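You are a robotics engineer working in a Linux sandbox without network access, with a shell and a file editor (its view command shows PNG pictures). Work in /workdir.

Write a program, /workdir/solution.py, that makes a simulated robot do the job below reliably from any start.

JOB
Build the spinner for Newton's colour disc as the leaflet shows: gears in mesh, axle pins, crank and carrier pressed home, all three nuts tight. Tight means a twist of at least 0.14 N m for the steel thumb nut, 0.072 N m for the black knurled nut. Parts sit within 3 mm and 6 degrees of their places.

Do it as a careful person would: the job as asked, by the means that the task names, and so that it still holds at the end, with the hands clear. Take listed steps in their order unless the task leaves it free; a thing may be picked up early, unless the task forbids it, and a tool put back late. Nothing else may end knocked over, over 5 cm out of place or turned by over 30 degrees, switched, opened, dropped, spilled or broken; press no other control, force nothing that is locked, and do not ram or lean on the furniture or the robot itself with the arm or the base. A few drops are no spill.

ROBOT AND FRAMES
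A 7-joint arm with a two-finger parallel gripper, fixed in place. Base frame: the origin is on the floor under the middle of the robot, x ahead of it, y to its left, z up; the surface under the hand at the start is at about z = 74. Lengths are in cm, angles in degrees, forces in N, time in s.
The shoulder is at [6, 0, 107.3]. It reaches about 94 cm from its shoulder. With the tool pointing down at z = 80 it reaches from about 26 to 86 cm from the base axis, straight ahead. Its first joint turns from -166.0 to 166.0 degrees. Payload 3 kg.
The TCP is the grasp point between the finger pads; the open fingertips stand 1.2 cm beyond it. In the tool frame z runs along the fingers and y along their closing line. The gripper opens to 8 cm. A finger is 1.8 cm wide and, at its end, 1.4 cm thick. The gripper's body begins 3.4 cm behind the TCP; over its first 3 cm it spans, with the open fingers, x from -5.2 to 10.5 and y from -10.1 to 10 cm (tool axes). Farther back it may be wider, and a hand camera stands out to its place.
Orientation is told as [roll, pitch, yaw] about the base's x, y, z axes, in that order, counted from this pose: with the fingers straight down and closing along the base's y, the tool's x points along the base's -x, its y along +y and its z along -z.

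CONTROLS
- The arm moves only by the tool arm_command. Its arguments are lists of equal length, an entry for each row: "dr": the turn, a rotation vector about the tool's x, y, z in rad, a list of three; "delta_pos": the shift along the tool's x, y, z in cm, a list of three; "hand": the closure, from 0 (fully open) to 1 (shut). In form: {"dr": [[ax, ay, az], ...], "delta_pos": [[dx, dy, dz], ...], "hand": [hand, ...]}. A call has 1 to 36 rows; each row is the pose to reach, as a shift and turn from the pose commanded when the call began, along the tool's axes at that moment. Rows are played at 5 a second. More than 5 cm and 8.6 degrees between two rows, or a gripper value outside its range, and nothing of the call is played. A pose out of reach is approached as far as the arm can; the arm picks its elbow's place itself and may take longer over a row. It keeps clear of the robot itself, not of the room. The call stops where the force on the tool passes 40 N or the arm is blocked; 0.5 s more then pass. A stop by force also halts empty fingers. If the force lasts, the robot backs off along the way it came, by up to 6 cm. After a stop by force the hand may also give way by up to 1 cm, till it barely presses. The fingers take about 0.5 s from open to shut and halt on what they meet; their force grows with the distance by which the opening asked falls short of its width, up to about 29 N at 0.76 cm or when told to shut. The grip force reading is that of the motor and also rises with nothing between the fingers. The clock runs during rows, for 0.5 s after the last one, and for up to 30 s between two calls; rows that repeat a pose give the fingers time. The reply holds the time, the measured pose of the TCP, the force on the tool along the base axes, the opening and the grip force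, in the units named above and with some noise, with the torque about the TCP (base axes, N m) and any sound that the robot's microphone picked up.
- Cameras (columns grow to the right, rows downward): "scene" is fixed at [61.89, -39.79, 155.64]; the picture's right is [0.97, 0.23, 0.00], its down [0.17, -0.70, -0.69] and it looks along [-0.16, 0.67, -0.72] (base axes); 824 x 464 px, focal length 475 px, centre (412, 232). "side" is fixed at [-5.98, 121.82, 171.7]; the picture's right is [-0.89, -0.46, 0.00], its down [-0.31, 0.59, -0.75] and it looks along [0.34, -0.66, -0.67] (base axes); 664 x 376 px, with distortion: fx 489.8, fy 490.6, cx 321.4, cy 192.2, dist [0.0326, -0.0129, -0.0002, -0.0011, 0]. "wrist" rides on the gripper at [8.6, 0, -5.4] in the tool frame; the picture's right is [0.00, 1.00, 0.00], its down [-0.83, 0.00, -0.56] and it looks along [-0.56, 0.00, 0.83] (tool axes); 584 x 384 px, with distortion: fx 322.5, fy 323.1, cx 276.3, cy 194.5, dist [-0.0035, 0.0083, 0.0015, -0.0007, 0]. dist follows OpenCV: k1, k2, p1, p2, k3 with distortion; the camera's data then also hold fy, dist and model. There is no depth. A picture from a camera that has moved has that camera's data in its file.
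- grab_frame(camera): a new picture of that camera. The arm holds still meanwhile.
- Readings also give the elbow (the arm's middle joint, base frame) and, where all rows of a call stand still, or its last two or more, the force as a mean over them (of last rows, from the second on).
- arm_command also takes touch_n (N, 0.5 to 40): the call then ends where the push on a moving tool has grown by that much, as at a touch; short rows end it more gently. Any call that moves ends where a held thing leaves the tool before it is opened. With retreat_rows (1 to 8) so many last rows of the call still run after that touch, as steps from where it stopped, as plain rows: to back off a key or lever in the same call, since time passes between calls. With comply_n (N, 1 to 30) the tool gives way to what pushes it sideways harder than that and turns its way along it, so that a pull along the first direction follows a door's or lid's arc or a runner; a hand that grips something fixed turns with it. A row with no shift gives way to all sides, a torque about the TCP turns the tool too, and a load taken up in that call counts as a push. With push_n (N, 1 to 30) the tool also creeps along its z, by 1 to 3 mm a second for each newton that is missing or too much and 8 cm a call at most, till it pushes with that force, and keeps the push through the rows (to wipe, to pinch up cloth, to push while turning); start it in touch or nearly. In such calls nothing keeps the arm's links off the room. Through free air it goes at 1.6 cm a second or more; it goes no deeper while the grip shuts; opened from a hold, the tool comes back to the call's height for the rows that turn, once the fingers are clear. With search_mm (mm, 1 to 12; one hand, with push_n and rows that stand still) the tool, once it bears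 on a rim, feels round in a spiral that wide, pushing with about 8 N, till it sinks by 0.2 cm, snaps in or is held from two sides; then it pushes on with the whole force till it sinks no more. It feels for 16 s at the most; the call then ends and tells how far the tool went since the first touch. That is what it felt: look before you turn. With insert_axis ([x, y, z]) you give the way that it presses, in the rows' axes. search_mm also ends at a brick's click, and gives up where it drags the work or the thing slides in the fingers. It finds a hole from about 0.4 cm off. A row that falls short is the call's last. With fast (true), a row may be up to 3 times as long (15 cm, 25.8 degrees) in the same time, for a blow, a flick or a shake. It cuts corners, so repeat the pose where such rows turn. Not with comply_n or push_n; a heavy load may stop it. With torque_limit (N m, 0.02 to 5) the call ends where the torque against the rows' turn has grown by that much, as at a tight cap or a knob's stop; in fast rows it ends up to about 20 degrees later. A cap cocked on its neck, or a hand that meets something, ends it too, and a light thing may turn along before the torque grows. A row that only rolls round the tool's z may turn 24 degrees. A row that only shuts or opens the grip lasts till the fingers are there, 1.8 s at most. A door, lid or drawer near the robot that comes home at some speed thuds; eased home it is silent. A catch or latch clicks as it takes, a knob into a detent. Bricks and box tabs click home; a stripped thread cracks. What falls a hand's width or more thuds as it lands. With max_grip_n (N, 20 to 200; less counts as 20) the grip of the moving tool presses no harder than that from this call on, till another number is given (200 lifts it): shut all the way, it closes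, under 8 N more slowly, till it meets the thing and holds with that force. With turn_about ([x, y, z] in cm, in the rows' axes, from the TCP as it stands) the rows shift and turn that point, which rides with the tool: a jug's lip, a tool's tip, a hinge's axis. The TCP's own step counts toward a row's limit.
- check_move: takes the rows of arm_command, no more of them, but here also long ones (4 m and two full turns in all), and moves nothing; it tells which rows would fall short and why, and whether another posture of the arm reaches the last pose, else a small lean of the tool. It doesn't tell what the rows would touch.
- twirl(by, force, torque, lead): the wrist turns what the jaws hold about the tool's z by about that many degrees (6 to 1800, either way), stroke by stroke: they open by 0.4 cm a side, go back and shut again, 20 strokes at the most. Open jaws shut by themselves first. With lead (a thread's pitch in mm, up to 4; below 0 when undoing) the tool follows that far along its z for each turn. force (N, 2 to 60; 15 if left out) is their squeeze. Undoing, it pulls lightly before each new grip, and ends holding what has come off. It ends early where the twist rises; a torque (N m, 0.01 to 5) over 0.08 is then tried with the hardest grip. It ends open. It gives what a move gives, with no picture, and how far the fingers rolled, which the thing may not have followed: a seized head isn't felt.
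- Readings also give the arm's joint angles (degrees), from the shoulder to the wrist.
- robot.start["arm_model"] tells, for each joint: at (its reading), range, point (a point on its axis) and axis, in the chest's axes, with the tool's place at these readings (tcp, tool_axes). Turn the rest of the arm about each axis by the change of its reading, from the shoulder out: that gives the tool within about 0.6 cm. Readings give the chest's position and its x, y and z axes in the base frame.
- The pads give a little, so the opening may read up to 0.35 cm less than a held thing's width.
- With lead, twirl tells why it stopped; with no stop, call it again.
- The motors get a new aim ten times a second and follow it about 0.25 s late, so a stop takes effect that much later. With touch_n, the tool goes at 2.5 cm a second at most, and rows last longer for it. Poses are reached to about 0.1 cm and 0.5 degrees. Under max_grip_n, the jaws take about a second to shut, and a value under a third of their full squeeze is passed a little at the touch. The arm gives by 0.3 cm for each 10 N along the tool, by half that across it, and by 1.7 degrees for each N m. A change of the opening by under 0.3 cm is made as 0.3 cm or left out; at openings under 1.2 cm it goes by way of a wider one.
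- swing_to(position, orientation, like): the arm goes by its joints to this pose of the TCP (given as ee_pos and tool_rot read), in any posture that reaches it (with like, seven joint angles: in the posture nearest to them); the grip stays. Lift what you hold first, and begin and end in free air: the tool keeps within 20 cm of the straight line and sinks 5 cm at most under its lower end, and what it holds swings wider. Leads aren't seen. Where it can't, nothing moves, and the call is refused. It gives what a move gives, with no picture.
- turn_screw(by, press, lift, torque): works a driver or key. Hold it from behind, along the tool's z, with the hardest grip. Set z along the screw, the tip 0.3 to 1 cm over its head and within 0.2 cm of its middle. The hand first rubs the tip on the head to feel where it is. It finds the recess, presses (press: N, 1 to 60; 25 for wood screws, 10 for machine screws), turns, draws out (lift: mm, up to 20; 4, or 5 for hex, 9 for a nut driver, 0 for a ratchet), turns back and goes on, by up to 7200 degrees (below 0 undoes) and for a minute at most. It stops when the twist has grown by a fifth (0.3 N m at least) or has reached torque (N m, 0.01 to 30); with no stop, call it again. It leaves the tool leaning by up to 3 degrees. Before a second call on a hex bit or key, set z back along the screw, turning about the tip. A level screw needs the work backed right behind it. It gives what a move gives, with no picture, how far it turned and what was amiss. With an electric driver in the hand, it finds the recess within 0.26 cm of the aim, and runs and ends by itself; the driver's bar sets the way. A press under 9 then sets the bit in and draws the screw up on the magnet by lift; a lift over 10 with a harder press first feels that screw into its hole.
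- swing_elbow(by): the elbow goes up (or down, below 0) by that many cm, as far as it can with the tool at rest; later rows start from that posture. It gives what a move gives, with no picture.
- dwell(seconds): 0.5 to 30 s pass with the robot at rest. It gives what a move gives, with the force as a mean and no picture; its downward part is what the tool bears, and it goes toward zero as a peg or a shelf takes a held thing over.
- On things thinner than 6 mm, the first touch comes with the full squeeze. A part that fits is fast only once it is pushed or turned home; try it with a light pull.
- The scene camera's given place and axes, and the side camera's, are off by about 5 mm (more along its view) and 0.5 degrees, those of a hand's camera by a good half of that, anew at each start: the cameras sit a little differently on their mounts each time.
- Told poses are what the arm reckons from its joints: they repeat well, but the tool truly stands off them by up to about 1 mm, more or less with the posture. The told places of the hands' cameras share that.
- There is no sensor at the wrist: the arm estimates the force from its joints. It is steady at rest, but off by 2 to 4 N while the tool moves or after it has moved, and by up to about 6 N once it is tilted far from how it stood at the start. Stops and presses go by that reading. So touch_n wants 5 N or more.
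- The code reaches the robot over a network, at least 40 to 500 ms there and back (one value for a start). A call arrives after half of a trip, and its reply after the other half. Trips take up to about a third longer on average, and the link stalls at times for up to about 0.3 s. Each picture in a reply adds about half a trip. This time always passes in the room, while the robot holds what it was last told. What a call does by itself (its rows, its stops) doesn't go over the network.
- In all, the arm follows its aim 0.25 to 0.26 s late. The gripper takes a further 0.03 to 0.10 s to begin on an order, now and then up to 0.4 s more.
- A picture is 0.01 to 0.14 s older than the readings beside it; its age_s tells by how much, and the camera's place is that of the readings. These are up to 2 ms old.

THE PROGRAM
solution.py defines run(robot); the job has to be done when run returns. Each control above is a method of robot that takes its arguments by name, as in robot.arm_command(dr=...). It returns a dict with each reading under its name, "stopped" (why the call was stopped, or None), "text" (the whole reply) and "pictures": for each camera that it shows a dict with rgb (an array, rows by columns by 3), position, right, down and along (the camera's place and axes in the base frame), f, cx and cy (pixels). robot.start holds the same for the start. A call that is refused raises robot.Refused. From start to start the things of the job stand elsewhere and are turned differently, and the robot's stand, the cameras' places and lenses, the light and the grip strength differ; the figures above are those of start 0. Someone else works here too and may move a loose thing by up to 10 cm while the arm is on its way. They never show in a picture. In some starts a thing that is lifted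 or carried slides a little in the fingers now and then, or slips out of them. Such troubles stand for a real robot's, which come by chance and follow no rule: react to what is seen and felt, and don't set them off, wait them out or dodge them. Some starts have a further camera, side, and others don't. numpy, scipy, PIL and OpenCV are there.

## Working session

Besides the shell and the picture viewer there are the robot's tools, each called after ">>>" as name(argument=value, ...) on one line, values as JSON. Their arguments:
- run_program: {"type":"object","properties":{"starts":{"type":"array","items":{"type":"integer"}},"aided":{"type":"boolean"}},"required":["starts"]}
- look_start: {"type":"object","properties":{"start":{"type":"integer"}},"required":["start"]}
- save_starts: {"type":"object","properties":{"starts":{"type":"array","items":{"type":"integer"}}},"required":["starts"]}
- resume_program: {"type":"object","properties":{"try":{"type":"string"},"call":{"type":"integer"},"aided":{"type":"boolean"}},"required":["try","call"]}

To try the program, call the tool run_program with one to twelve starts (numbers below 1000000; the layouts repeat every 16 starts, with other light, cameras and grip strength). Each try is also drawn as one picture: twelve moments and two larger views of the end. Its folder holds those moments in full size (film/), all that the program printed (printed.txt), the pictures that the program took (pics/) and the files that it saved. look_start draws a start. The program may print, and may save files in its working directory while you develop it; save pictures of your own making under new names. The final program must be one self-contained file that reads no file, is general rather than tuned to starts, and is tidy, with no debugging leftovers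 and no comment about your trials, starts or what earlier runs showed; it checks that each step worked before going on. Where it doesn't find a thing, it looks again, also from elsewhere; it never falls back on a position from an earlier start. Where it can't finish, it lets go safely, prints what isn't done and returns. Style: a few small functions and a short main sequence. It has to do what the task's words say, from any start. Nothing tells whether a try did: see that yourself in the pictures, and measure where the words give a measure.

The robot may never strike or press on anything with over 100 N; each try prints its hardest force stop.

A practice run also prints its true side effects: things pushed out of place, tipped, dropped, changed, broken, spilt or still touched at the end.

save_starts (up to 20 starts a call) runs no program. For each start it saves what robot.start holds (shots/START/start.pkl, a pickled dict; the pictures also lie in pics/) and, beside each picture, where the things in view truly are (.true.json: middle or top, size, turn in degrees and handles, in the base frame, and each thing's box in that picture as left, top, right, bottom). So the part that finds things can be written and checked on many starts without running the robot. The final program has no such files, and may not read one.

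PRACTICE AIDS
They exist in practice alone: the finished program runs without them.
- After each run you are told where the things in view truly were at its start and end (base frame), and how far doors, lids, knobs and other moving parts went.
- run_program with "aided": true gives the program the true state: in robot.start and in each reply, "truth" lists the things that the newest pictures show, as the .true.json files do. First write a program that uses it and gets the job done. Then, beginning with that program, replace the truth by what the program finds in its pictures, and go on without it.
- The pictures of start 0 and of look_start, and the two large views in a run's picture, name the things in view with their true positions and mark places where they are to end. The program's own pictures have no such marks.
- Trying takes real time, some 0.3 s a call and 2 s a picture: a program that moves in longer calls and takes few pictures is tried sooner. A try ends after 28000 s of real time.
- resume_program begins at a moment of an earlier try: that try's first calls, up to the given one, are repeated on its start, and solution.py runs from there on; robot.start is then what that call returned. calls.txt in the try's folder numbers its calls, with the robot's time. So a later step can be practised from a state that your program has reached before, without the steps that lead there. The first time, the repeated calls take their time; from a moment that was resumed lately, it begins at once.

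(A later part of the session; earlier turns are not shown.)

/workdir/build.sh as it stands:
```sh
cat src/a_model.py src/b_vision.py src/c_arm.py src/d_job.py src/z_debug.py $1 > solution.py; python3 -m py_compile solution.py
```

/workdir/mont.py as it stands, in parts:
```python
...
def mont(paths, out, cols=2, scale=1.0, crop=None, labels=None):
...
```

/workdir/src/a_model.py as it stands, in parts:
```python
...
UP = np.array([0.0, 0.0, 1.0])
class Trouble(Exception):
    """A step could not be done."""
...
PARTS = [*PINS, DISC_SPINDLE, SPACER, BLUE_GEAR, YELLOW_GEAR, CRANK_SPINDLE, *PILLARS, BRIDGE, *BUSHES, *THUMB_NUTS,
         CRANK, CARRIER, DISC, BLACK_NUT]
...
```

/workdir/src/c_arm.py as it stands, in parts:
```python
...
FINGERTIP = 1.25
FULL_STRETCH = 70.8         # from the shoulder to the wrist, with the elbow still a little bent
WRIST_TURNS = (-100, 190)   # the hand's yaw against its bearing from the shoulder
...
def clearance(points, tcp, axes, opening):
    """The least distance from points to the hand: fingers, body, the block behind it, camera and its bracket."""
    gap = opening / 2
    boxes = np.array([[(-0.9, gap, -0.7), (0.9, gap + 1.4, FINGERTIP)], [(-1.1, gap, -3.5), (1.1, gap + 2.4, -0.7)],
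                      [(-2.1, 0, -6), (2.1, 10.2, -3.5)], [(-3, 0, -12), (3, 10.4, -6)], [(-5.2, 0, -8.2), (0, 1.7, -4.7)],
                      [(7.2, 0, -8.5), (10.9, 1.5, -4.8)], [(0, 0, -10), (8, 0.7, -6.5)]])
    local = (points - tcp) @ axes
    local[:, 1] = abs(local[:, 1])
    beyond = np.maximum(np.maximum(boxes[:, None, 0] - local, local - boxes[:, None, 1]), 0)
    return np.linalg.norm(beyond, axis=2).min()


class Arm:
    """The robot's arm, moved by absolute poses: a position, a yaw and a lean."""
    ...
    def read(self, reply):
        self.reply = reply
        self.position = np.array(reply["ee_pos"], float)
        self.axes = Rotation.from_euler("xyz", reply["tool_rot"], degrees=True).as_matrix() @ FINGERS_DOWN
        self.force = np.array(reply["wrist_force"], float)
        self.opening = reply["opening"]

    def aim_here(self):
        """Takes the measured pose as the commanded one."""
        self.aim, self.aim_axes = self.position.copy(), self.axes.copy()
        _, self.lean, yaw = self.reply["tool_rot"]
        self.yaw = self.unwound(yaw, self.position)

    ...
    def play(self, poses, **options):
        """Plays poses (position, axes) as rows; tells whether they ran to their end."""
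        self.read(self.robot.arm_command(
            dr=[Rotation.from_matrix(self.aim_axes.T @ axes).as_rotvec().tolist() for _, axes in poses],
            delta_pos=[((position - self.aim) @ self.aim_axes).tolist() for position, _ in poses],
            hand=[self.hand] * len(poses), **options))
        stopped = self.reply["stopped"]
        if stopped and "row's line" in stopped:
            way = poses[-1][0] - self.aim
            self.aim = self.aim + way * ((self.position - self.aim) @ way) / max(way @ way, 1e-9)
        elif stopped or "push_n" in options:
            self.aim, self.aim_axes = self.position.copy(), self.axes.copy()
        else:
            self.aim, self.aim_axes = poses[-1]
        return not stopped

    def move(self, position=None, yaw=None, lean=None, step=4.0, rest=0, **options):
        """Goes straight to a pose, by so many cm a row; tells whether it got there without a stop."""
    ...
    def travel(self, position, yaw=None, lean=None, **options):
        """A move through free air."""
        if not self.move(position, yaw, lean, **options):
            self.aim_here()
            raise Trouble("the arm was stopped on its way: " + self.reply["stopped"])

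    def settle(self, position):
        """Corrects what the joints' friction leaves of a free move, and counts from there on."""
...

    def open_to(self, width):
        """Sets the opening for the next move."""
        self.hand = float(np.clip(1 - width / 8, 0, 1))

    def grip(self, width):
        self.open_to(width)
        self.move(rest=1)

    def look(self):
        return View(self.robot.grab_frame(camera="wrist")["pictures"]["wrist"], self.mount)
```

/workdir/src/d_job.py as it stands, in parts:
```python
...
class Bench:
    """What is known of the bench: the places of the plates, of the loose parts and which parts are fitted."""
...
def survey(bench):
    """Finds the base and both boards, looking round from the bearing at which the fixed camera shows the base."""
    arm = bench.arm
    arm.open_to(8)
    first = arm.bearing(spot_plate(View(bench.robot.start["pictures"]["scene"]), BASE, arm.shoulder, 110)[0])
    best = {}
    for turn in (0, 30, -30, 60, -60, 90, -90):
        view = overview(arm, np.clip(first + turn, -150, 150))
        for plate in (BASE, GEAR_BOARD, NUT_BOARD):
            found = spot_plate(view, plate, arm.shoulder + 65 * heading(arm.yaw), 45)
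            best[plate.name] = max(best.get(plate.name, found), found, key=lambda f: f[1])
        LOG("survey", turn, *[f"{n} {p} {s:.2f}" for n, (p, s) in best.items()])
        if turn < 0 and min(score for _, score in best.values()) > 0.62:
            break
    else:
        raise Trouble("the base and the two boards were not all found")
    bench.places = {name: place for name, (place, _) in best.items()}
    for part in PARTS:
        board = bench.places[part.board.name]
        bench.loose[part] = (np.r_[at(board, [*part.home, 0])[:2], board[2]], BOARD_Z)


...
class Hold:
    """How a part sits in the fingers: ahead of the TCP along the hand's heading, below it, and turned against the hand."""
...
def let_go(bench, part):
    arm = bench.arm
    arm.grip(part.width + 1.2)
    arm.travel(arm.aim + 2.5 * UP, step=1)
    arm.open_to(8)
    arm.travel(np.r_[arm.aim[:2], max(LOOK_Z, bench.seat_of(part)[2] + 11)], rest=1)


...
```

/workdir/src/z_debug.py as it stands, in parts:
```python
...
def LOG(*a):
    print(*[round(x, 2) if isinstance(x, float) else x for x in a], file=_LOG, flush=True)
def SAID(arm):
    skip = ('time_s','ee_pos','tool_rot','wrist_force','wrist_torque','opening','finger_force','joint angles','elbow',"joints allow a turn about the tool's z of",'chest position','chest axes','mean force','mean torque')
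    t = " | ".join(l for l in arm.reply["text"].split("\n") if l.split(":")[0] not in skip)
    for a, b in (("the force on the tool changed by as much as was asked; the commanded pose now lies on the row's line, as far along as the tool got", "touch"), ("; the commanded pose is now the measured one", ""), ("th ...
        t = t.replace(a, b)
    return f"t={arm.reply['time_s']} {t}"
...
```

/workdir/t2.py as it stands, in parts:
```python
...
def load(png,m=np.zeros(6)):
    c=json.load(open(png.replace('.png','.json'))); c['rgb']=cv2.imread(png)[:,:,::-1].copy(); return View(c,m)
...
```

```bash
cd /workdir && ls runs runs/008_start4 runs/008_start4/pics runs/008_start4/film && cat runs/008_start4/log.txt && cat runs/008_start4/calls.txt | tail -30; cat mont.py vis.py
```

```text
runs:
002_start0
004_start4
005_start4
006_start4
007_start3
008_start4

runs/008_start4:
calls.txt
film
film.png
log.txt
pics
printed.txt
solution.py

runs/008_start4/film:
00_0s.png
01_7s.png
02_15s.png
03_20s.png
04_26s.png
05_38s.png
06_44s.png
07_50s.png
08_55s.png
09_61s.png
10_67s.png
11_70s.png

runs/008_start4/pics:
000_scene.json
000_scene.png
000_side.json
000_side.png
000_wrist.json
000_wrist.png
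002_wrist.json
002_wrist.png
005_wrist.json
005_wrist.png
007_wrist.json
007_wrist.png
010_wrist.json
010_wrist.png
012_wrist.json
012_wrist.png
015_wrist.json
015_wrist.png
017_wrist.json
017_wrist.png
020_wrist.json
020_wrist.png
022_wrist.json
022_wrist.png
025_wrist.json
025_wrist.png
035_wrist.json
035_wrist.png
045_wrist.json
045_wrist.png
048_wrist.json
048_wrist.png
survey 0 base [50.44 39.03 25.  ] 0.93 gear board [ 28.28  62.63 265.  ] 0.58 nut board [ 68.15  20.34 100.  ] 0.48
survey 30 base [50.44 39.03 25.  ] 0.93 gear board [ 22.33  62.57 310.  ] 0.87 nut board [ 20.96  61.32 240.  ] 0.53
survey -30 base [50.44 39.03 25.  ] 0.93 gear board [ 22.33  62.57 310.  ] 0.87 nut board [ 72.41  15.83 300.  ] 0.68
mount [ 0.17  0.15 -0.31] [-0.27 -0.01 -0.  ] [50.69 39.59 27.06] 0.63 0.14
axle pin seen [11.27 58.54  0.  ] [  -0.77    0.04 -310.  ] 0.59 yaw 460 lean 0
  grip 0.58 [ 0.  -0.8  1.2] hold(0.03,2.55,-150.0)
  base [50.67 39.62 27.08] [-0.02  0.03  0.02] 0.53 0.76
  in hand [0.13 0.81] 0.00 score 0.31 open 0.58
  lower [ 0.03 -0.03  0.81] [ 0.5  0.3 -1.9] t=55.2 stop 8: touch
  press [ 0.08  0.01 -0.04] [-6.  -8.2 29.6] t=58.2 heard: snap
  base [50.69 39.62 27.09] [ 0.02 -0.    0.01] 0.58 0.70
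  seated [-0.01  0.03] 0.72
axle pin seen [ 7.45 63.17 -0.02] [  -0.73    0.07 -310.02] 0.63 yaw 445 lean 0
11 20.2 s arm_command
12 20.3 s grab_frame
13 23.6 s arm_command
14 23.7 s grab_frame
15 26.4 s arm_command
16 26.5 s grab_frame
17 29.9 s arm_command
18 30.0 s grab_frame
19 38.3 s arm_command
20 38.4 s grab_frame
21 39.5 s arm_command
22 41.3 s arm_command
23 42.7 s arm_command
24 44.1 s arm_command
25 45.6 s arm_command
26 48.6 s arm_command
27 49.8 s arm_command
28 49.9 s grab_frame
29 52.1 s arm_command
30 53.0 s arm_command
31 55.2 s arm_command
32 58.2 s arm_command
33 60.1 s arm_command
34 61.3 s arm_command
35 62.5 s arm_command
36 62.6 s grab_frame
37 66.8 s arm_command
38 66.9 s grab_frame
39 68.1 s arm_command
40 70.1 s arm_command
import sys, cv2, numpy as np
def mont(paths, out, cols=2, scale=1.0, crop=None, labels=None):
    ims=[]
    for i,p in enumerate(paths):
        im=cv2.imread(p) if isinstance(p,str) else p
        if crop is not None: im=im[crop[1]:crop[3],crop[0]:crop[2]]
        im=cv2.resize(im,None,fx=scale,fy=scale,interpolation=cv2.INTER_CUBIC if scale>=1 else cv2.INTER_AREA)
        if labels: cv2.putText(im,str(labels[i]),(3,14),cv2.FONT_HERSHEY_SIMPLEX,0.5,(0,255,255),1)
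        ims.append(im)
    h=max(i.shape[0] for i in ims); w=max(i.shape[1] for i in ims)
    rows=(len(ims)+cols-1)//cols
    M=np.zeros((rows*h,cols*w,3),np.uint8)
    for k,im in enumerate(ims):
        r,c=divmod(k,cols); M[r*h:r*h+im.shape[0],c*w:c*w+im.shape[1]]=im
    cv2.imwrite(out,M)
import numpy as np, cv2, json, glob
from scipy.spatial.transform import Rotation as Rot
from scipy.optimize import least_squares
from scipy import ndimage
np.set_printoptions(precision=3,suppress=True,linewidth=180)
class View:
    def __init__(s,pic,fix=np.zeros(6)):
        s.pic=pic; s.rgb=pic['rgb']; s.img=s.rgb.astype(np.float32)
        s.K=np.array([[pic['f'],0,pic['cx']],[0,pic.get('fy',pic['f']),pic['cy']],[0,0,1.]])
        s.D=np.array(pic.get('dist',np.zeros(5)),float)
        s.A0=Rot.from_matrix(np.array([pic['right'],pic['down'],pic['along']]).T).as_matrix(); s.o0=np.array(pic['position'],float)
        s.mount(fix)
    def mount(s,fix):
        s.A=s.A0@Rot.from_rotvec(fix[3:6]).as_matrix(); s.o=s.o0+s.A0@fix[:3]
    def px(s,P):
        P=np.asarray(P,float); Q=(P-s.o)@s.A; z=np.maximum(Q[...,2],1e-3); x=Q[...,0]/z; y=Q[...,1]/z
        k1,k2,p1,p2,_=s.D; r=np.minimum(x*x+y*y,3); g=1+k1*r+k2*r*r
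        return np.stack([s.K[0,0]*(x*g+2*p1*x*y+p2*(r+2*x*x))+s.K[0,2],s.K[1,1]*(y*g+p1*(r+2*y*y)+2*p2*x*y)+s.K[1,2]],-1)
    def ray(s,uv):
        p=cv2.undistortPoints(np.array(uv,float).reshape(-1,1,2),s.K,s.D).reshape(-1,2)
        return np.c_[p,np.ones(len(p))]@s.A.T
    def onz(s,uv,z):
        r=s.ray(uv); return s.o+r*((z-s.o[2])/r[:,2])[:,None]
    def sample(s,uv,img=None):
        return cv2.remap(s.img if img is None else img,uv[...,0].astype(np.float32),uv[...,1].astype(np.float32),cv2.INTER_LINEAR,borderValue=0)
def load(png,fix=np.zeros(6)):
    c=json.load(open(png.replace('.png','.json'))); c['rgb']=cv2.imread(png)[:,:,::-1].copy(); return View(c,fix)
def pics(run,cam='wrist'): return sorted(glob.glob(f'runs/{run}*/pics/*{cam}.png'))
def frame(x,y,yaw,z=0):
    c,s=np.cos(np.radians(yaw)),np.sin(np.radians(yaw)); return lambda P: np.asarray(P,float)@np.array([[c,s,0],[-s,c,0],[0,0,1]])+[x,y,z]
def circle(x,y,z,r,n=48):
    a=np.arange(n)*2*np.pi/n
    return np.c_[x+r*np.cos(a),y+r*np.sin(a),np.full(n,z)],np.c_[-np.sin(a),np.cos(a),np.zeros(n)]
def edges(v,P,T,w):
    uv=v.px(P); t=v.px(P+0.01*T)-uv; t/=np.linalg.norm(t,axis=1)[:,None]+1e-12; n=np.c_[t[:,1],-t[:,0]]
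    k=np.arange(-w-1,w+1.01,0.25)
    pr=sum(v.sample(uv[:,None]+n[:,None]*k[None,:,None]+d*t[:,None]) for d in(-.7,0,.7))/3
    g=np.linalg.norm(ndimage.gaussian_filter1d(pr,2.5,axis=1,order=1),axis=2)[:,3:-3]*4; k=k[3:-3]
    i=g[:,1:-1].argmax(1)+1; r=np.arange(len(P)); a,b,c=g[r,i-1],g[r,i],g[r,i+1]
    off=k[i]+0.25*np.clip(0.5*(a-c)/np.minimum(a-2*b+c,-1e-6),-1,1)
    h,wd=v.rgb.shape[:2]
    ok=(b>=a)&(b>=c)&(b>5)&(uv[:,0]>w+2)&(uv[:,0]<wd-w-3)&(uv[:,1]>w+2)&(uv[:,1]<h-w-3)
    return uv+n*off[:,None],n,ok
def rectify(v,x,y,yaw,z,hw,hh,res):
    X,Y=np.meshgrid(np.arange(-hw,hw,res),np.arange(hh,-hh,-res))
    return v.sample(v.px(frame(x,y,yaw,z)(np.stack([X,Y,0*X],-1))))
```

```bash
cd /workdir && mkdir -p v && python3 -c "
from mont import mont
r='runs/008_start4/'
mont([r+'pics/048_wrist.png', r+'pics/025_wrist.png', r+'film/11_70s.png', r+'film/10_67s.png'],'v/m.png',2,1.0)
"; cat runs/008_start4/printed.txt | tail -20
```

```text
Not done: the arm was stopped on its way: stopped in row 6: the force on the tool passed its limit at 40 N (the readings are from after the stop); the commanded pose is now the measured one
```

View /workdir/v/m.png

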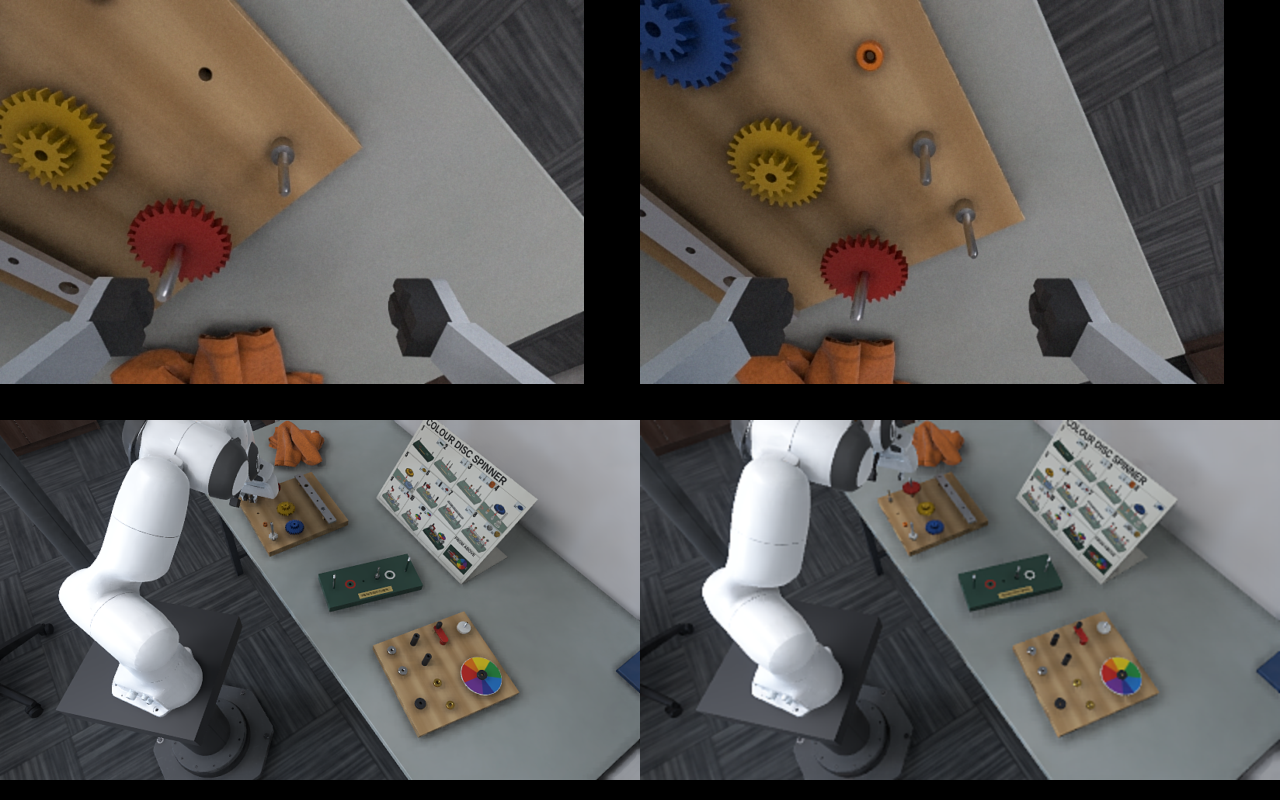

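```bash
cd /workdir && ls shots/4 shots/4/pics; python3 - <<'E'
import json,glob,numpy as np
for f in sorted(glob.glob('shots/4/pics/*.true.json'))[:3]:
    d=json.load(open(f))
    print(f)
    for t in (d if isinstance(d,list) else d.get('things',d)):
        print({k:v for k,v in t.items() if k!='box'})
    break
print(json.load(open('runs/008_start4/pics/048_wrist.json')))
E
```

```text
shots/4:
pics
start.pkl

shots/4/pics:
000_scene.json
000_scene.png
000_scene.true.json
000_side.json
000_side.png
000_side.true.json
000_wrist.json
000_wrist.png
000_wrist.true.json
shots/4/pics/000_scene.true.json
{'name': 'spinner base', 'centre': [50.7, 39.6, 78.6], 'size': [28.0, 12.0, 9.3], 'yaw': 27.0, 'tilt': 0, 'foot_top_z': [74.0, 83.3]}
{'name': 'pillar', 'centre': [64.6, 21.9, 78.5], 'size': [1.6, 1.6, 4.6], 'yaw': -146.0, 'tilt': 0, 'foot_top_z': [76.2, 80.8]}
{'name': 'flanged bush', 'centre': [71.3, 11.9, 76.9], 'size': [2.0, 2.0, 1.4], 'yaw': -146.0, 'tilt': 0, 'foot_top_z': [76.2, 77.5]}
{'name': 'pillar', 'centre': [67.9, 16.9, 78.5], 'size': [1.6, 1.6, 4.6], 'yaw': -146.0, 'tilt': 0, 'foot_top_z': [76.2, 80.8]}
{'name': 'flanged bush', 'centre': [74.6, 6.9, 76.9], 'size': [2.0, 2.0, 1.4], 'yaw': -146.0, 'tilt': 0, 'foot_top_z': [76.2, 77.5]}
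{'name': 'orange spacer', 'centre': [15.1, 54.0, 76.7], 'size': [1.4, 1.4, 1.0], 'yaw': -140.0, 'tilt': 0, 'foot_top_z': [76.2, 77.2]}
{'name': 'crank spindle', 'centre': [13.9, 67.2, 79.1], 'size': [6.0, 6.0, 9.3], 'yaw': -50.0, 'tilt': 0, 'foot_top_z': [74.5, 83.8]}
{'name': 'disc spindle', 'centre': [19.3, 48.9, 79.1], 'size': [2.7, 2.7, 9.3], 'yaw': -50.0, 'tilt': 0, 'foot_top_z': [74.5, 83.8]}
{'name': 'blue double gear', 'centre': [24.7, 54.1, 77.9], 'size': [6.0, 6.0, 1.9], 'yaw': -50.0, 'tilt': 0, 'foot_top_z': [77.0, 78.9]}
{'name': 'yellow double gear', 'centre': [20.1, 61.3, 77.9], 'size': [6.0, 6.0, 1.9], 'yaw': -50.0, 'tilt': 0, 'foot_top_z': [77.0, 78.9]}
{'name': 'bridge bar', 'centre': [28.2, 68.0, 77.5], 'size': [24.6, 2.8, 0.6], 'yaw': -50.0, 'tilt': 0, 'foot_top_z': [77.2, 77.8]}
{'name': 'colour disc', 'centre': [81.8, 15.9, 77.8], 'size': [10.0, 10.0, 1.2], 'yaw': -146.0, 'tilt': 0, 'foot_top_z': [77.2, 78.4]}
{'name': 'axle pin', 'centre': [7.5, 63.2, 78.0], 'size': [1.4, 1.4, 6.8], 'yaw': -140.0, 'tilt': 0, 'foot_top_z': [74.6, 81.3]}
{'name': 'steel thumb nut', 'centre': [59.2, 18.3, 76.9], 'size': [2.2, 2.2, 1.4], 'yaw': -146.0, 'tilt': 0, 'foot_top_z': [76.2, 77.6]}
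{'name': 'axle pin', 'centre': [11.3, 58.6, 78.0], 'size': [1.4, 1.4, 6.8], 'yaw': -140.0, 'tilt': 0, 'foot_top_z': [74.6, 81.3]}
{'name': 'steel thumb nut', 'centre': [62.5, 13.3, 76.9], 'size': [2.2, 2.2, 1.4], 'yaw': -146.0, 'tilt': 0, 'foot_top_z': [76.2, 77.6]}
{'position': [7.34, 54.62, 93.79], 'right': [-0.9963, 0.0856, 0.0066], 'down': [0.0749, 0.8287, 0.5546], 'along': [0.042, 0.5531, -0.832], 'f': 322.5, 'cx': 276.3, 'cy': 194.5, 'fy': 323.1, 'dist': [-0.0035, 0.0083, 0.0015, -0.0007, 0], 'model': 'radial', 'age_s': 0.04}
```

```bash
cd /workdir && cat > x1.py <<'E'

def run(robot):
    arm = Arm.__new__(Arm)
    arm.robot = robot; arm.shoulder = np.array([6,0,107.3]); arm.hand = 1 - 1.8/8; arm.mount=np.zeros(6)
    arm.read(robot.start); arm.aim_here()
    LOG(arm.position, arm.reply["tool_rot"], arm.opening)
    arm.look()
    for k in range(16):
        ok = arm.move(arm.aim - 0.2*UP, rest=2, touch_n=8)
        LOG(arm.position, arm.force, arm.reply["wrist_torque"], arm.opening, SAID(arm))
        if not ok or arm.force[2] > 8: break
    arm.look(); robot.grab_frame(camera="side"); robot.grab_frame(camera="scene")
E
sh build.sh x1.py
```

```text
(no output)
```

>>> resume_program(try="008_start4", call=39)

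```text
start 4: the program ran to its end; ended at 87 s after 19 calls; force stops 0; side effects: sp axle0 is still touched; picture: runs/009_start4/film.png
truly, at the start (base frame, cm): spinner base middle [50.7, 39.6, 78.6], turned 27.0 degrees; pillar middle [64.6, 21.9, 78.5], turned -146.0 degrees; flanged bush middle [71.3, 11.9, 76.9], turned -146.0 degrees; pillar middle [67.9, 16.9, 78.5], turned -146.0 degrees; flanged bush middle [74.6, 6.9, 76.9], turned -146.0 degrees; orange spacer middle [15.1, 54.0, 76.7], turned -140.0 degrees; crank spindle middle [13.9, 67.2, 79.1], turned -50.0 degrees; disc spindle middle [19.3, 48.9, 79.1], turned -50.0 degrees; blue double gear middle [24.7, 54.1, 77.9], turned -50.0 degrees; yellow double gear middle [20.1, 61.3, 77.9], turned -50.0 degrees; bridge bar middle [28.2, 68.0, 77.5], turned -50.0 degrees; colour disc middle [81.8, 15.9, 77.8], turned -146.0 degrees; axle pin middle [7.5, 63.2, 78.0], turned -140.0 degrees; steel thumb nut middle [59.2, 18.3, 76.9], turned -146.0 degrees; axle pin middle [11.3, 58.6, 78.0], turned -140.0 degrees; steel thumb nut middle [62.5, 13.3, 76.9], turned -146.0 degrees
truly, at the end (base frame, cm): spinner base middle [50.7, 39.6, 78.6], turned 27.0 degrees; pillar middle [64.6, 21.9, 78.5], turned -146.0 degrees; flanged bush middle [71.3, 11.9, 76.9], turned -146.0 degrees; pillar middle [67.9, 16.9, 78.5], turned -146.0 degrees; flanged bush middle [74.6, 6.9, 76.9], turned -146.0 degrees; orange spacer middle [15.1, 54.0, 76.7], turned -140.0 degrees; crank spindle middle [13.9, 67.2, 79.1], turned -50.0 degrees; disc spindle middle [19.3, 48.9, 79.1], turned -50.0 degrees; blue double gear middle [24.7, 54.1, 77.9], turned -50.0 degrees; yellow double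 gear middle [20.1, 61.3, 77.9], turned -50.0 degrees; bridge bar middle [28.2, 68.0, 77.5], turned -50.0 degrees; colour disc middle [81.8, 15.9, 77.8], turned -146.0 degrees; axle pin middle [7.5, 63.2, 78.0], turned -140.0 degrees; steel thumb nut middle [59.2, 18.3, 76.9], turned -146.0 degrees; axle pin middle [52.5, 40.6, 78.5], turned -179.0 degrees; steel thumb nut middle [62.5, 13.3, 76.9], turned -146.0 degrees
```

```bash
cd /workdir && cat runs/009_start4/log.txt; ls runs/009_start4/pics; python3 -c "
from mont import mont
import glob
r=sorted(glob.glob('runs/009_start4/pics/*.png'))[-4:]
print(r)
mont(r,'v/m.png',2,1.0)
"
```

```text
[ 7.35 63.18 80.5 ] [0.4, 0.3, 85.1] 1.84
[ 7.34 63.15 80.33] [0.2 0.3 0.6] [0.09, -0.04, -0.15] 1.84 t=69.5 
[ 7.34 63.17 80.19] [0.  0.  0.8] [0.13, -0.08, -0.13] 1.84 t=70.7 
[ 7.35 63.16 79.95] [ 0.3 -0.7  1.2] [0.28, -0.03, -0.02] 1.84 t=71.9 
[ 7.35 63.16 79.76] [ 0.9 -0.5  1.6] [0.25, 0.06, -0.07] 1.84 t=73.1 
[ 7.37 63.16 79.57] [0.  0.5 1.5] [0.07, 0.0, -0.1] 1.84 t=74.3 
[ 7.37 63.17 79.36] [-0.4  0.7  1.5] [0.06, -0.04, -0.07] 1.84 t=75.5 
[ 7.36 63.16 79.16] [0.7 1.  1.1] [0.01, 0.14, -0.06] 1.84 t=76.8 
[ 7.38 63.16 78.98] [-0.2  0.9  0.9] [0.04, 0.05, -0.07] 1.84 t=78.0 
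[ 7.36 63.16 78.78] [-0.4  0.6  0.6] [0.0, 0.01, -0.16] 1.84 t=79.2 
[ 7.38 63.17 78.58] [-0.6 -0.4  0.9] [0.14, -0.05, -0.19] 1.84 t=80.4 
[ 7.37 63.18 78.39] [-0.5 -0.4  2.1] [0.05, -0.08, -0.15] 1.84 t=81.6 
[ 7.39 63.17 78.19] [-0.4  0.2  2.1] [-0.01, -0.06, -0.21] 1.84 t=82.8 
[ 7.37 63.18 77.98] [-0.4  0.   1.7] [-0.05, -0.07, -0.21] 1.84 t=84.0 
[ 7.38 63.21 77.93] [ 0.1 -0.3  4.7] [-0.06, -0.07, -0.11] 1.84 t=85.2 
[ 7.39 63.23 77.93] [-0.3 -0.8  9.5] [-0.03, -0.08, -0.12] 1.84 t=86.4 
051_wrist.json
051_wrist.png
070_wrist.json
070_wrist.png
071_side.json
071_side.png
072_scene.json
072_scene.png
['runs/009_start4/pics/051_wrist.png', 'runs/009_start4/pics/070_wrist.png', 'runs/009_start4/pics/071_side.png', 'runs/009_start4/pics/072_scene.png']
```

View /workdir/v/m.png

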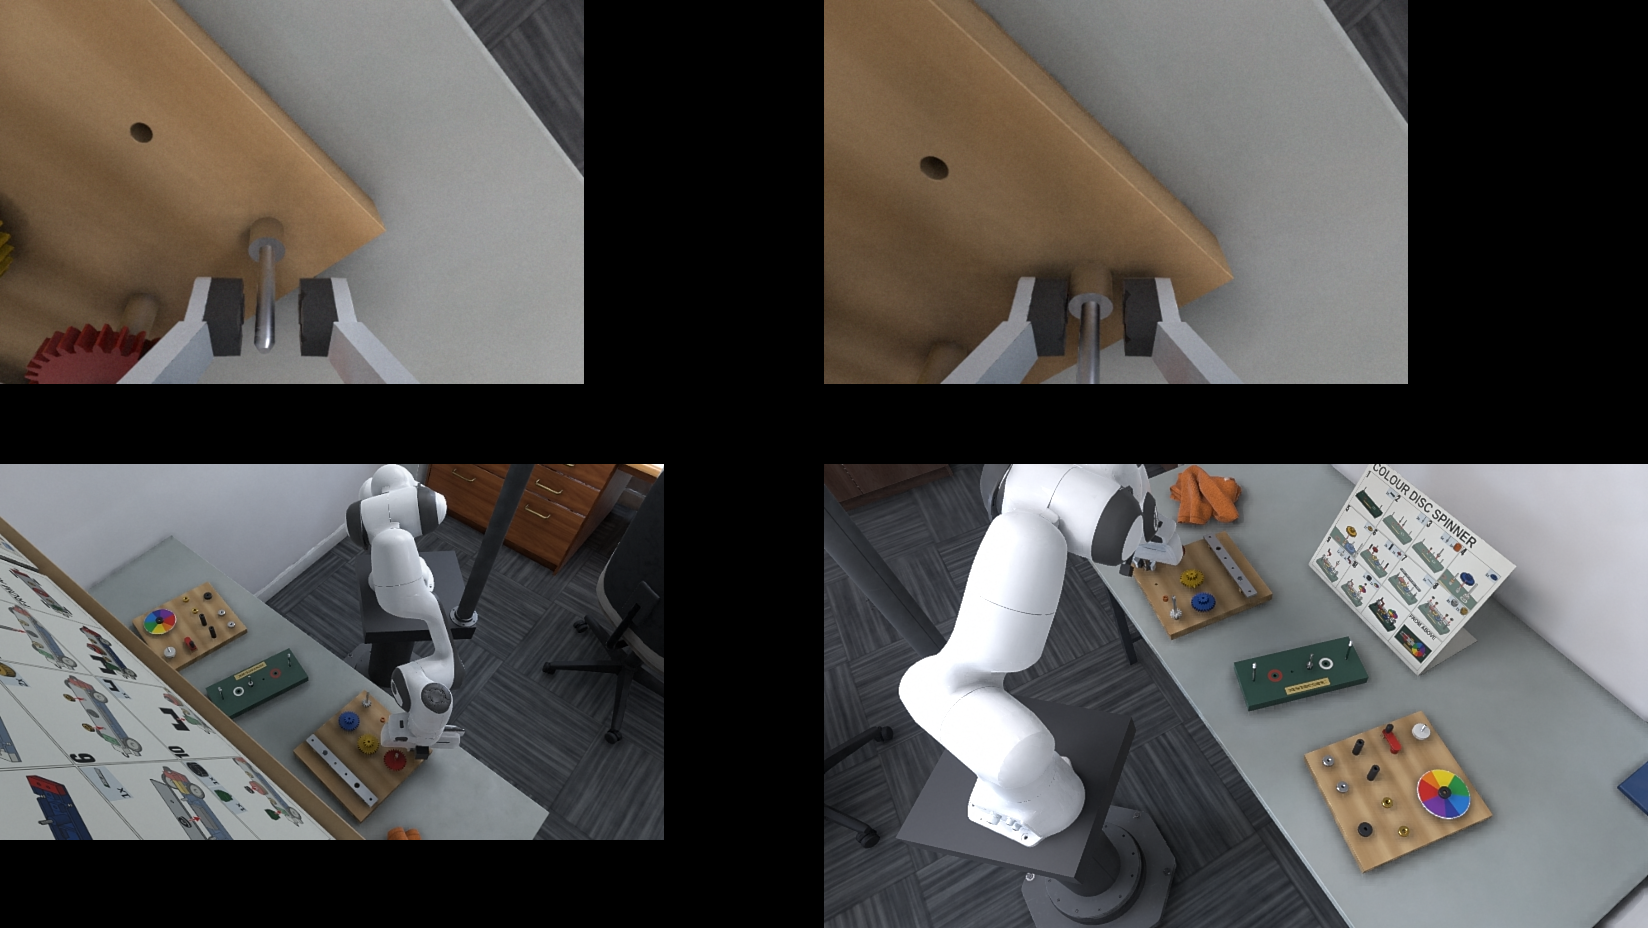

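```bash
cd /workdir && python3 - <<'E'
import re
p='src/c_arm.py'; s=open(p).read()
s=s.replace('''        elif stopped or "push_n" in options:
            self.aim, self.aim_axes = self.position.copy(), self.axes.copy()
''','''        elif stopped:
            self.aim, self.aim_axes = self.position.copy(), self.axes.copy()
        elif "push_n" in options:
            self.aim = self.position - UP * self.force[2] / STIFFNESS
''')
s=s.replace('''FULL_STRETCH =''','''STIFFNESS = 25.0            # N for each cm that the arm gives upward
FULL_STRETCH =''')
s=s.replace('''        """A move through free air."""
        if not self.move(position, yaw, lean, **options):
            self.aim_here()
            raise Trouble("the arm was stopped on its way: " + self.reply["stopped"])
''','''        """A move through free air, where the measured pose must come to agree with the commanded one."""
        if not self.move(position, yaw, lean, **options):
            self.aim_here()
            raise Trouble("the arm was stopped on its way: " + self.reply["stopped"])
        if np.linalg.norm(self.position - self.aim) > 0.25 or Rotation.from_matrix(self.axes @ self.aim_axes.T).magnitude() > 0.015:
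            LOG("  drift", self.position - self.aim, np.degrees(Rotation.from_matrix(self.axes @ self.aim_axes.T).as_rotvec()))
            self.move(rest=1)
            self.settle(self.aim)
''')
s=s.replace('''    def open_to(self''','''    def ease(self):
        """Takes the push off what the hand bears on."""
        self.move(np.r_[self.aim[:2], max(self.aim[2], self.position[2])], step=0.5)

    def open_to(self''')
s=s.replace("(-2.1, 0, -6), (2.1, 10.2, -3.5)","(-2.1, 0, -6), (2.1, 10.2, -3.4)")
open(p,'w').write(s)
p='src/d_job.py'; s=open(p).read()
s=s.replace('''    arm.grip(part.width + 1.2)
    arm.travel(arm.aim + 2.5 * UP, step=1)''','''    arm.ease()
    arm.grip(part.width + 1.2)
    arm.travel(arm.aim + 2.5 * UP, step=1)''')
open(p,'w').write(s)
E
cat > src/z_debug.py <<'E'


np.set_printoptions(precision=2, suppress=True, linewidth=200)
import pickle as _pk, base64 as _b64
_LOG = open("log.txt", "w")
_N = [0]
def LOG(*a):
    print(*[round(x, 2) if isinstance(x, float) else x for x in a], file=_LOG, flush=True)
def SAID(arm):
    skip = ('time_s','ee_pos','tool_rot','wrist_force','wrist_torque','opening','finger_force','joint angles','elbow',"joints allow a turn about the tool's z of",'chest position','chest axes','mean force','mean torque')
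    t = " | ".join(l for l in arm.reply["text"].split("\n") if l.split(":")[0] not in skip)
    for a, b in (("the force on the tool changed by as much as was asked; the commanded pose now lies on the row's line, as far along as the tool got", "touch"), ("; the commanded pose is now the measured one", " [meas]"), ("the tool went since the first touch", "went"), ("stopped in row", "stop")):
        t = t.replace(a, b)
    return f"#{_N[0]} t={arm.reply['time_s']} {t}"
Hold.__repr__ = lambda s: f"hold({s.ahead:.2f},{s.below:.2f},{s.turn:.1f})"
class _Counted:
    def __init__(s, r): s._r = r; s.start = r.start; s.Refused = r.Refused
    def __getattr__(s, k):
        f = getattr(s._r, k)
        def call(**kw):
            _N[0] += 1
            return f(**kw)
        return call
def _enc(x):
    if isinstance(x, Part): return ("P", PARTS.index(x)) if x in PARTS else ("N", x.name)
    if isinstance(x, dict): return {_enc(k): _enc(v) for k, v in x.items()}
    if isinstance(x, list): return [_enc(v) for v in x]
    if isinstance(x, Hold): return ("H", dict(x.__dict__))
    return x
def _dec(x):
    if isinstance(x, tuple) and len(x) == 2 and isinstance(x[0], str) and x[0] == "P": return PARTS[x[1]]
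    if isinstance(x, tuple) and len(x) == 2 and isinstance(x[0], str) and x[0] == "H": return Hold(**x[1])
    if isinstance(x, dict): return {_dec(k): _dec(v) for k, v in x.items()}
    if isinstance(x, list): return [_dec(v) for v in x]
    return x
def MARK(bench, name):
    st = dict(n=_N[0], bench={k: _enc(v) for k, v in bench.__dict__.items() if k not in ("robot", "arm", "views")},
              arm={k: v for k, v in bench.arm.__dict__.items() if k not in ("robot", "reply")})
    _pk.dump(st, open(f"state_{_N[0]:04d}.pkl", "wb"))
    LOG(f"== {name} #{_N[0]} t={bench.arm.reply['time_s']}")
def RESTORE(robot, blob):
    st = _pk.loads(_b64.b64decode(blob))
    _N[0] = st["n"]
    bench = Bench.__new__(Bench); arm = Arm.__new__(Arm)
    bench.robot = arm.robot = _Counted(robot); bench.arm = arm
    bench.__dict__.update({k: _dec(v) for k, v in st["bench"].items()}); arm.__dict__.update(st["arm"])
    arm.reply = robot.start
    return bench
_run, _fit = run, fit
def fit(bench, part):
    MARK(bench, part.name)
    return _fit(bench, part)
def run(robot):
    try:
        _run(_Counted(robot))
    except Exception:
        import traceback; LOG(traceback.format_exc()); raise
E
cat > rs.py <<'E'
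"""rs.py RUN CALL [extra.py]: builds a solution that resumes from a saved state"""
import sys,glob,base64,subprocess
run,call=sys.argv[1],int(sys.argv[2])
f=glob.glob(f'runs/{run}*/state_{call:04d}.pkl')[0]
blob=base64.b64encode(open(f,'rb').read()).decode()
body=open(sys.argv[3]).read() if len(sys.argv)>3 else '''
def go(bench):
    assemble(bench)
'''
open('/tmp/extra.py','w').write(body+f'''
def run(robot):
    bench = RESTORE(robot, "{blob}")
    try:
        go(bench)
    except Exception:
        import traceback; LOG(traceback.format_exc()[-900:]); LOG(SAID(bench.arm))
''')
subprocess.run('sh build.sh /tmp/extra.py',shell=True)
print(f.split('/')[1],call)
E
python3 - <<'E'
p='/workdir/src/d_job.py'; s=open(p).read()
s=s.replace('''def run(robot):''','''def assemble(bench):
    for part in PARTS:
        if part not in bench.fitted:
            fit(bench, part)


def run(robot):''').replace('''        for part in PARTS:
            fit(bench, part)
    except''','''        assemble(bench)
    except''')
open(p,'w').write(s)
E
sh build.sh
```

```text
(no output)
```

>>> run_program(starts=[4])

```text
start 4: the program ran to its end; ended at 278 s after 162 calls; force stops 0; side effects: sp blue is still touched; picture: runs/010_start4/film.png
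truly, at the start (base frame, cm): spinner base middle [50.7, 39.6, 78.6], turned 27.0 degrees; pillar middle [64.6, 21.9, 78.5], turned -146.0 degrees; flanged bush middle [71.3, 11.9, 76.9], turned -146.0 degrees; pillar middle [67.9, 16.9, 78.5], turned -146.0 degrees; flanged bush middle [74.6, 6.9, 76.9], turned -146.0 degrees; orange spacer middle [15.1, 54.0, 76.7], turned -140.0 degrees; crank spindle middle [13.9, 67.2, 79.1], turned -50.0 degrees; disc spindle middle [19.3, 48.9, 79.1], turned -50.0 degrees; blue double gear middle [24.7, 54.1, 77.9], turned -50.0 degrees; yellow double gear middle [20.1, 61.3, 77.9], turned -50.0 degrees; bridge bar middle [28.2, 68.0, 77.5], turned -50.0 degrees; colour disc middle [81.8, 15.9, 77.8], turned -146.0 degrees; axle pin middle [7.5, 63.2, 78.0], turned -140.0 degrees; steel thumb nut middle [59.2, 18.3, 76.9], turned -146.0 degrees; axle pin middle [11.3, 58.6, 78.0], turned -140.0 degrees; steel thumb nut middle [62.5, 13.3, 76.9], turned -146.0 degrees
truly, at the end (base frame, cm): spinner base middle [50.7, 39.6, 78.6], turned 27.0 degrees; pillar middle [64.6, 21.9, 78.5], turned -146.0 degrees; flanged bush middle [71.3, 11.9, 76.9], turned -146.0 degrees; pillar middle [67.9, 16.9, 78.5], turned -146.0 degrees; flanged bush middle [74.6, 6.9, 76.9], turned -146.0 degrees; orange spacer middle [48.9, 38.8, 78.4], turned 169.0 degrees; crank spindle middle [13.8, 67.2, 79.1], turned -51.0 degrees; disc spindle middle [56.1, 42.5, 79.6], turned -112.0 degrees; blue double gear middle [52.5, 40.3, 78.9], turned 51.0 degrees; yellow double gear middle [20.0, 61.3, 77.9], turned -51.0 degrees; bridge bar middle [28.1, 68.0, 77.5], turned -51.0 degrees; colour disc middle [81.8, 15.9, 77.8], turned -146.0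 degrees; axle pin middle [48.9, 38.7, 78.5], turned -168.0 degrees; steel thumb nut middle [59.2, 18.3, 76.9], turned -146.0 degrees; axle pin middle [52.5, 40.4, 78.5], turned -160.0 degrees; steel thumb nut middle [62.5, 13.3, 76.9], turned -146.0 degrees
Not done: the blue gear does not go onto its seat
```

```bash
cd /workdir && cat runs/010_start4/log.txt; ls runs/010_start4/pics | grep png | tr '\n' ' '
```

```text
survey 0 base [50.44 39.03 25.  ] 0.93 gear board [ 28.28  62.63 265.  ] 0.58 nut board [ 68.25  19.75 100.  ] 0.48
survey 30 base [50.44 39.03 25.  ] 0.93 gear board [ 22.33  62.57 310.  ] 0.87 nut board [ 20.96  61.32 240.  ] 0.53
survey -30 base [50.44 39.03 25.  ] 0.93 gear board [ 22.33  62.57 310.  ] 0.87 nut board [ 72.41  15.83 300.  ] 0.68
mount [ 0.18  0.14 -0.33] [-0.3  -0.02 -0.11] [50.68 39.6  27.18] 0.63 0.17
== axle pin #18 t=30.6
axle pin seen [11.31 58.51  0.  ] [  -0.73    0.   -310.  ] 0.60 yaw 460 lean 0
  grip 0.58 [-0.1 -0.5  1.5] hold(-0.01,2.52,-150.0)
  base [50.68 39.6  27.15] [ 0.   -0.   -0.02] 0.54 0.76
  in hand [ 0.18 -0.71] 0.00 score 0.30 open 0.58
  lower [-0.   -0.01  0.93] [ 0.4 -0.8  0.8] #34 t=60.5 stop 7: touch
  press [ 0.03 -0.04 -0.01] [-7.2 -8.3 29.6] #35 t=63.5 heard: snap
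  drift [-0.03 -0.02 -0.27] [0.02 0.22 0.02]
  base [50.67 39.62 27.16] [-0.01  0.02  0.01] 0.59 0.79
  seated [0.   0.02] 0.67
== axle pin #45 t=72.6
  drift [0.09 0.13 0.28] [ 0.11  0.09 -0.3 ]
axle pin seen [ 7.48 63.14 -0.  ] [  -0.7     0.04 -310.  ] 0.57 yaw 445 lean 0
  grip 0.61 [ 0.6  0.9 -0.2] hold(-0.04,2.58,-135.0)
  base [50.67 39.62 27.13] [ 0.01 -0.   -0.03] 0.62 0.88
  in hand [0.22 0.8 ] 0.00 score 0.30 open 0.61
  lower [ 0.06 -0.01  1.1 ] [ 0.1 -0.3  3.7] #68 t=102.0 stop 8: touch
  press [ 0.08 -0.01 -0.02] [-6.  -6.8 29.6] #69 t=105.0 heard: snap
  base [50.69 39.59 27.13] [ 0.02 -0.02 -0.  ] 0.74 0.90
  seated [0.01 0.02] 0.68
== disc spindle #74 t=110.7
disc spindle seen [19.26 48.89 24.52] [  -0.82   -0.04 -285.48] 0.73 yaw 460 lean 0
  drift [-0.16  0.08 -0.18] [-0.36  0.06 -0.02]
  grip 0.78 [-0.5  0.5  1.2] hold(-0.04,5.02,-150.0)
  base [50.68 39.61 27.2 ] [-0.01  0.02  0.07] 0.32 0.48
  in hand [-0.06  0.04] -3.83 score 0.42 open 0.78
  lower [-0.   -0.   -0.02] [-0.7 -2.1  6.2] #96 t=137.4 
  base [50.66 39.62 27.21] [-0.02  0.02  0.01] 0.37 0.42
  seated [-0.04  0.04] 0.74
== spacer #101 t=141.9
spacer seen [15.06 53.92  0.03] [  -0.84    0.01 -309.97] 0.89 yaw 460 lean 0
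  drift [-0.07  0.22 -0.12] [-0.16 -0.23 -0.2 ]
  grip 1.22 [0.9 0.3 0.4] hold(-0.05,1.41,-150.0)
  base [50.67 39.59 27.15] [ 0.01 -0.04 -0.06] 0.66 0.80
  in hand [0.04 0.08] 0.00 score 0.56 open 1.22
  lower [ 0.03 -0.01 -0.02] [ 0.  -1.1  4.2] #126 t=175.6 
  base [50.67 39.61 27.14] [ 0.    0.02 -0.01] 0.73 0.83
  seated [0.03 0.05] 0.51
== blue gear #131 t=180.0
  mate [-0.08 -0.  ] 10.7 0.74
blue gear seen [24.44 54.05  0.39] [  -1.05   -0.08 -309.61] 0.63 yaw 460 lean 0
  grip 2.58 [-0.1 -0.9  1. ] hold(-0.05,2.95,-150.0)
  base [50.67 39.61 27.18] [-0.    0.    0.05] 0.37 0.56
  in hand [-0.82 -0.41] -3.79 score 0.14 open 2.58
  lower [0.05 0.01 0.53] [ 0.  -1.1  2.1] #153 t=209.8 stop 19: touch
  search [ 0.1  -0.12  0.54] [-1.2  1.5  2.8] #154 t=218.0 went: [0.07, -0.14, 0.0] | stop 4: it sank and bears again, or is held from two sides [meas]
  lower [ 0.16 -0.03  0.51] [-2.4  2.1  2.2] #155 t=219.2 stop 3: touch
  search [0.21 0.13 0.53] [-3.4 -0.6  1.9] #156 t=224.6 went: [0.07, 0.16, 0.01] | stop 4: it sank and bears again, or is held from two sides [meas]
  lower [0.22 0.12 0.52] [-3.3 -2.8  2.2] #157 t=225.8 stop 3: touch
  search [0.05 0.06 0.47] [ 2.1 -4.1  9.4] #158 t=242.8 went: [-0.18, -0.09, -0.05]
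  lower [0.06 0.03 0.48] [ 1.6 -5.7 13.4] #159 t=243.8 
  search [ 0.09 -0.08  0.44] [ 0.2 -4.2  9.1] #160 t=260.6 went: [0.03, -0.09, -0.02]
  lower [ 0.1  -0.07  0.44] [-1.1 -5.4 13.9] #161 t=261.6 
  search [ 0.03 -0.37  0.44] [ 3.5 11.3  8. ] #162 t=278.4 went: [-0.06, -0.33, 0.0]
000_scene.png 000_side.png 000_wrist.png 002_wrist.png 005_wrist.png 007_wrist.png 010_wrist.png 012_wrist.png 015_wrist.png 017_wrist.png 020_wrist.png 022_wrist.png 025_wrist.png 035_wrist.png 055_wrist.png 061_wrist.png 076_wrist.png 090_wrist.png 093_wrist.png 109_wrist.png 121_wrist.png 124_wrist.png 143_wrist.png 155_wrist.png 157_wrist.png 160_wrist.png 173_wrist.png 
```

```bash
cd /workdir && python3 -c "
from mont import mont
r='runs/010_start4/pics/'
n=['121','124','155','157','160','173']
mont([r+k+'_wrist.png' for k in n],'v/m.png',3,1.0,labels=n)
"
```

```text
(no output)
```

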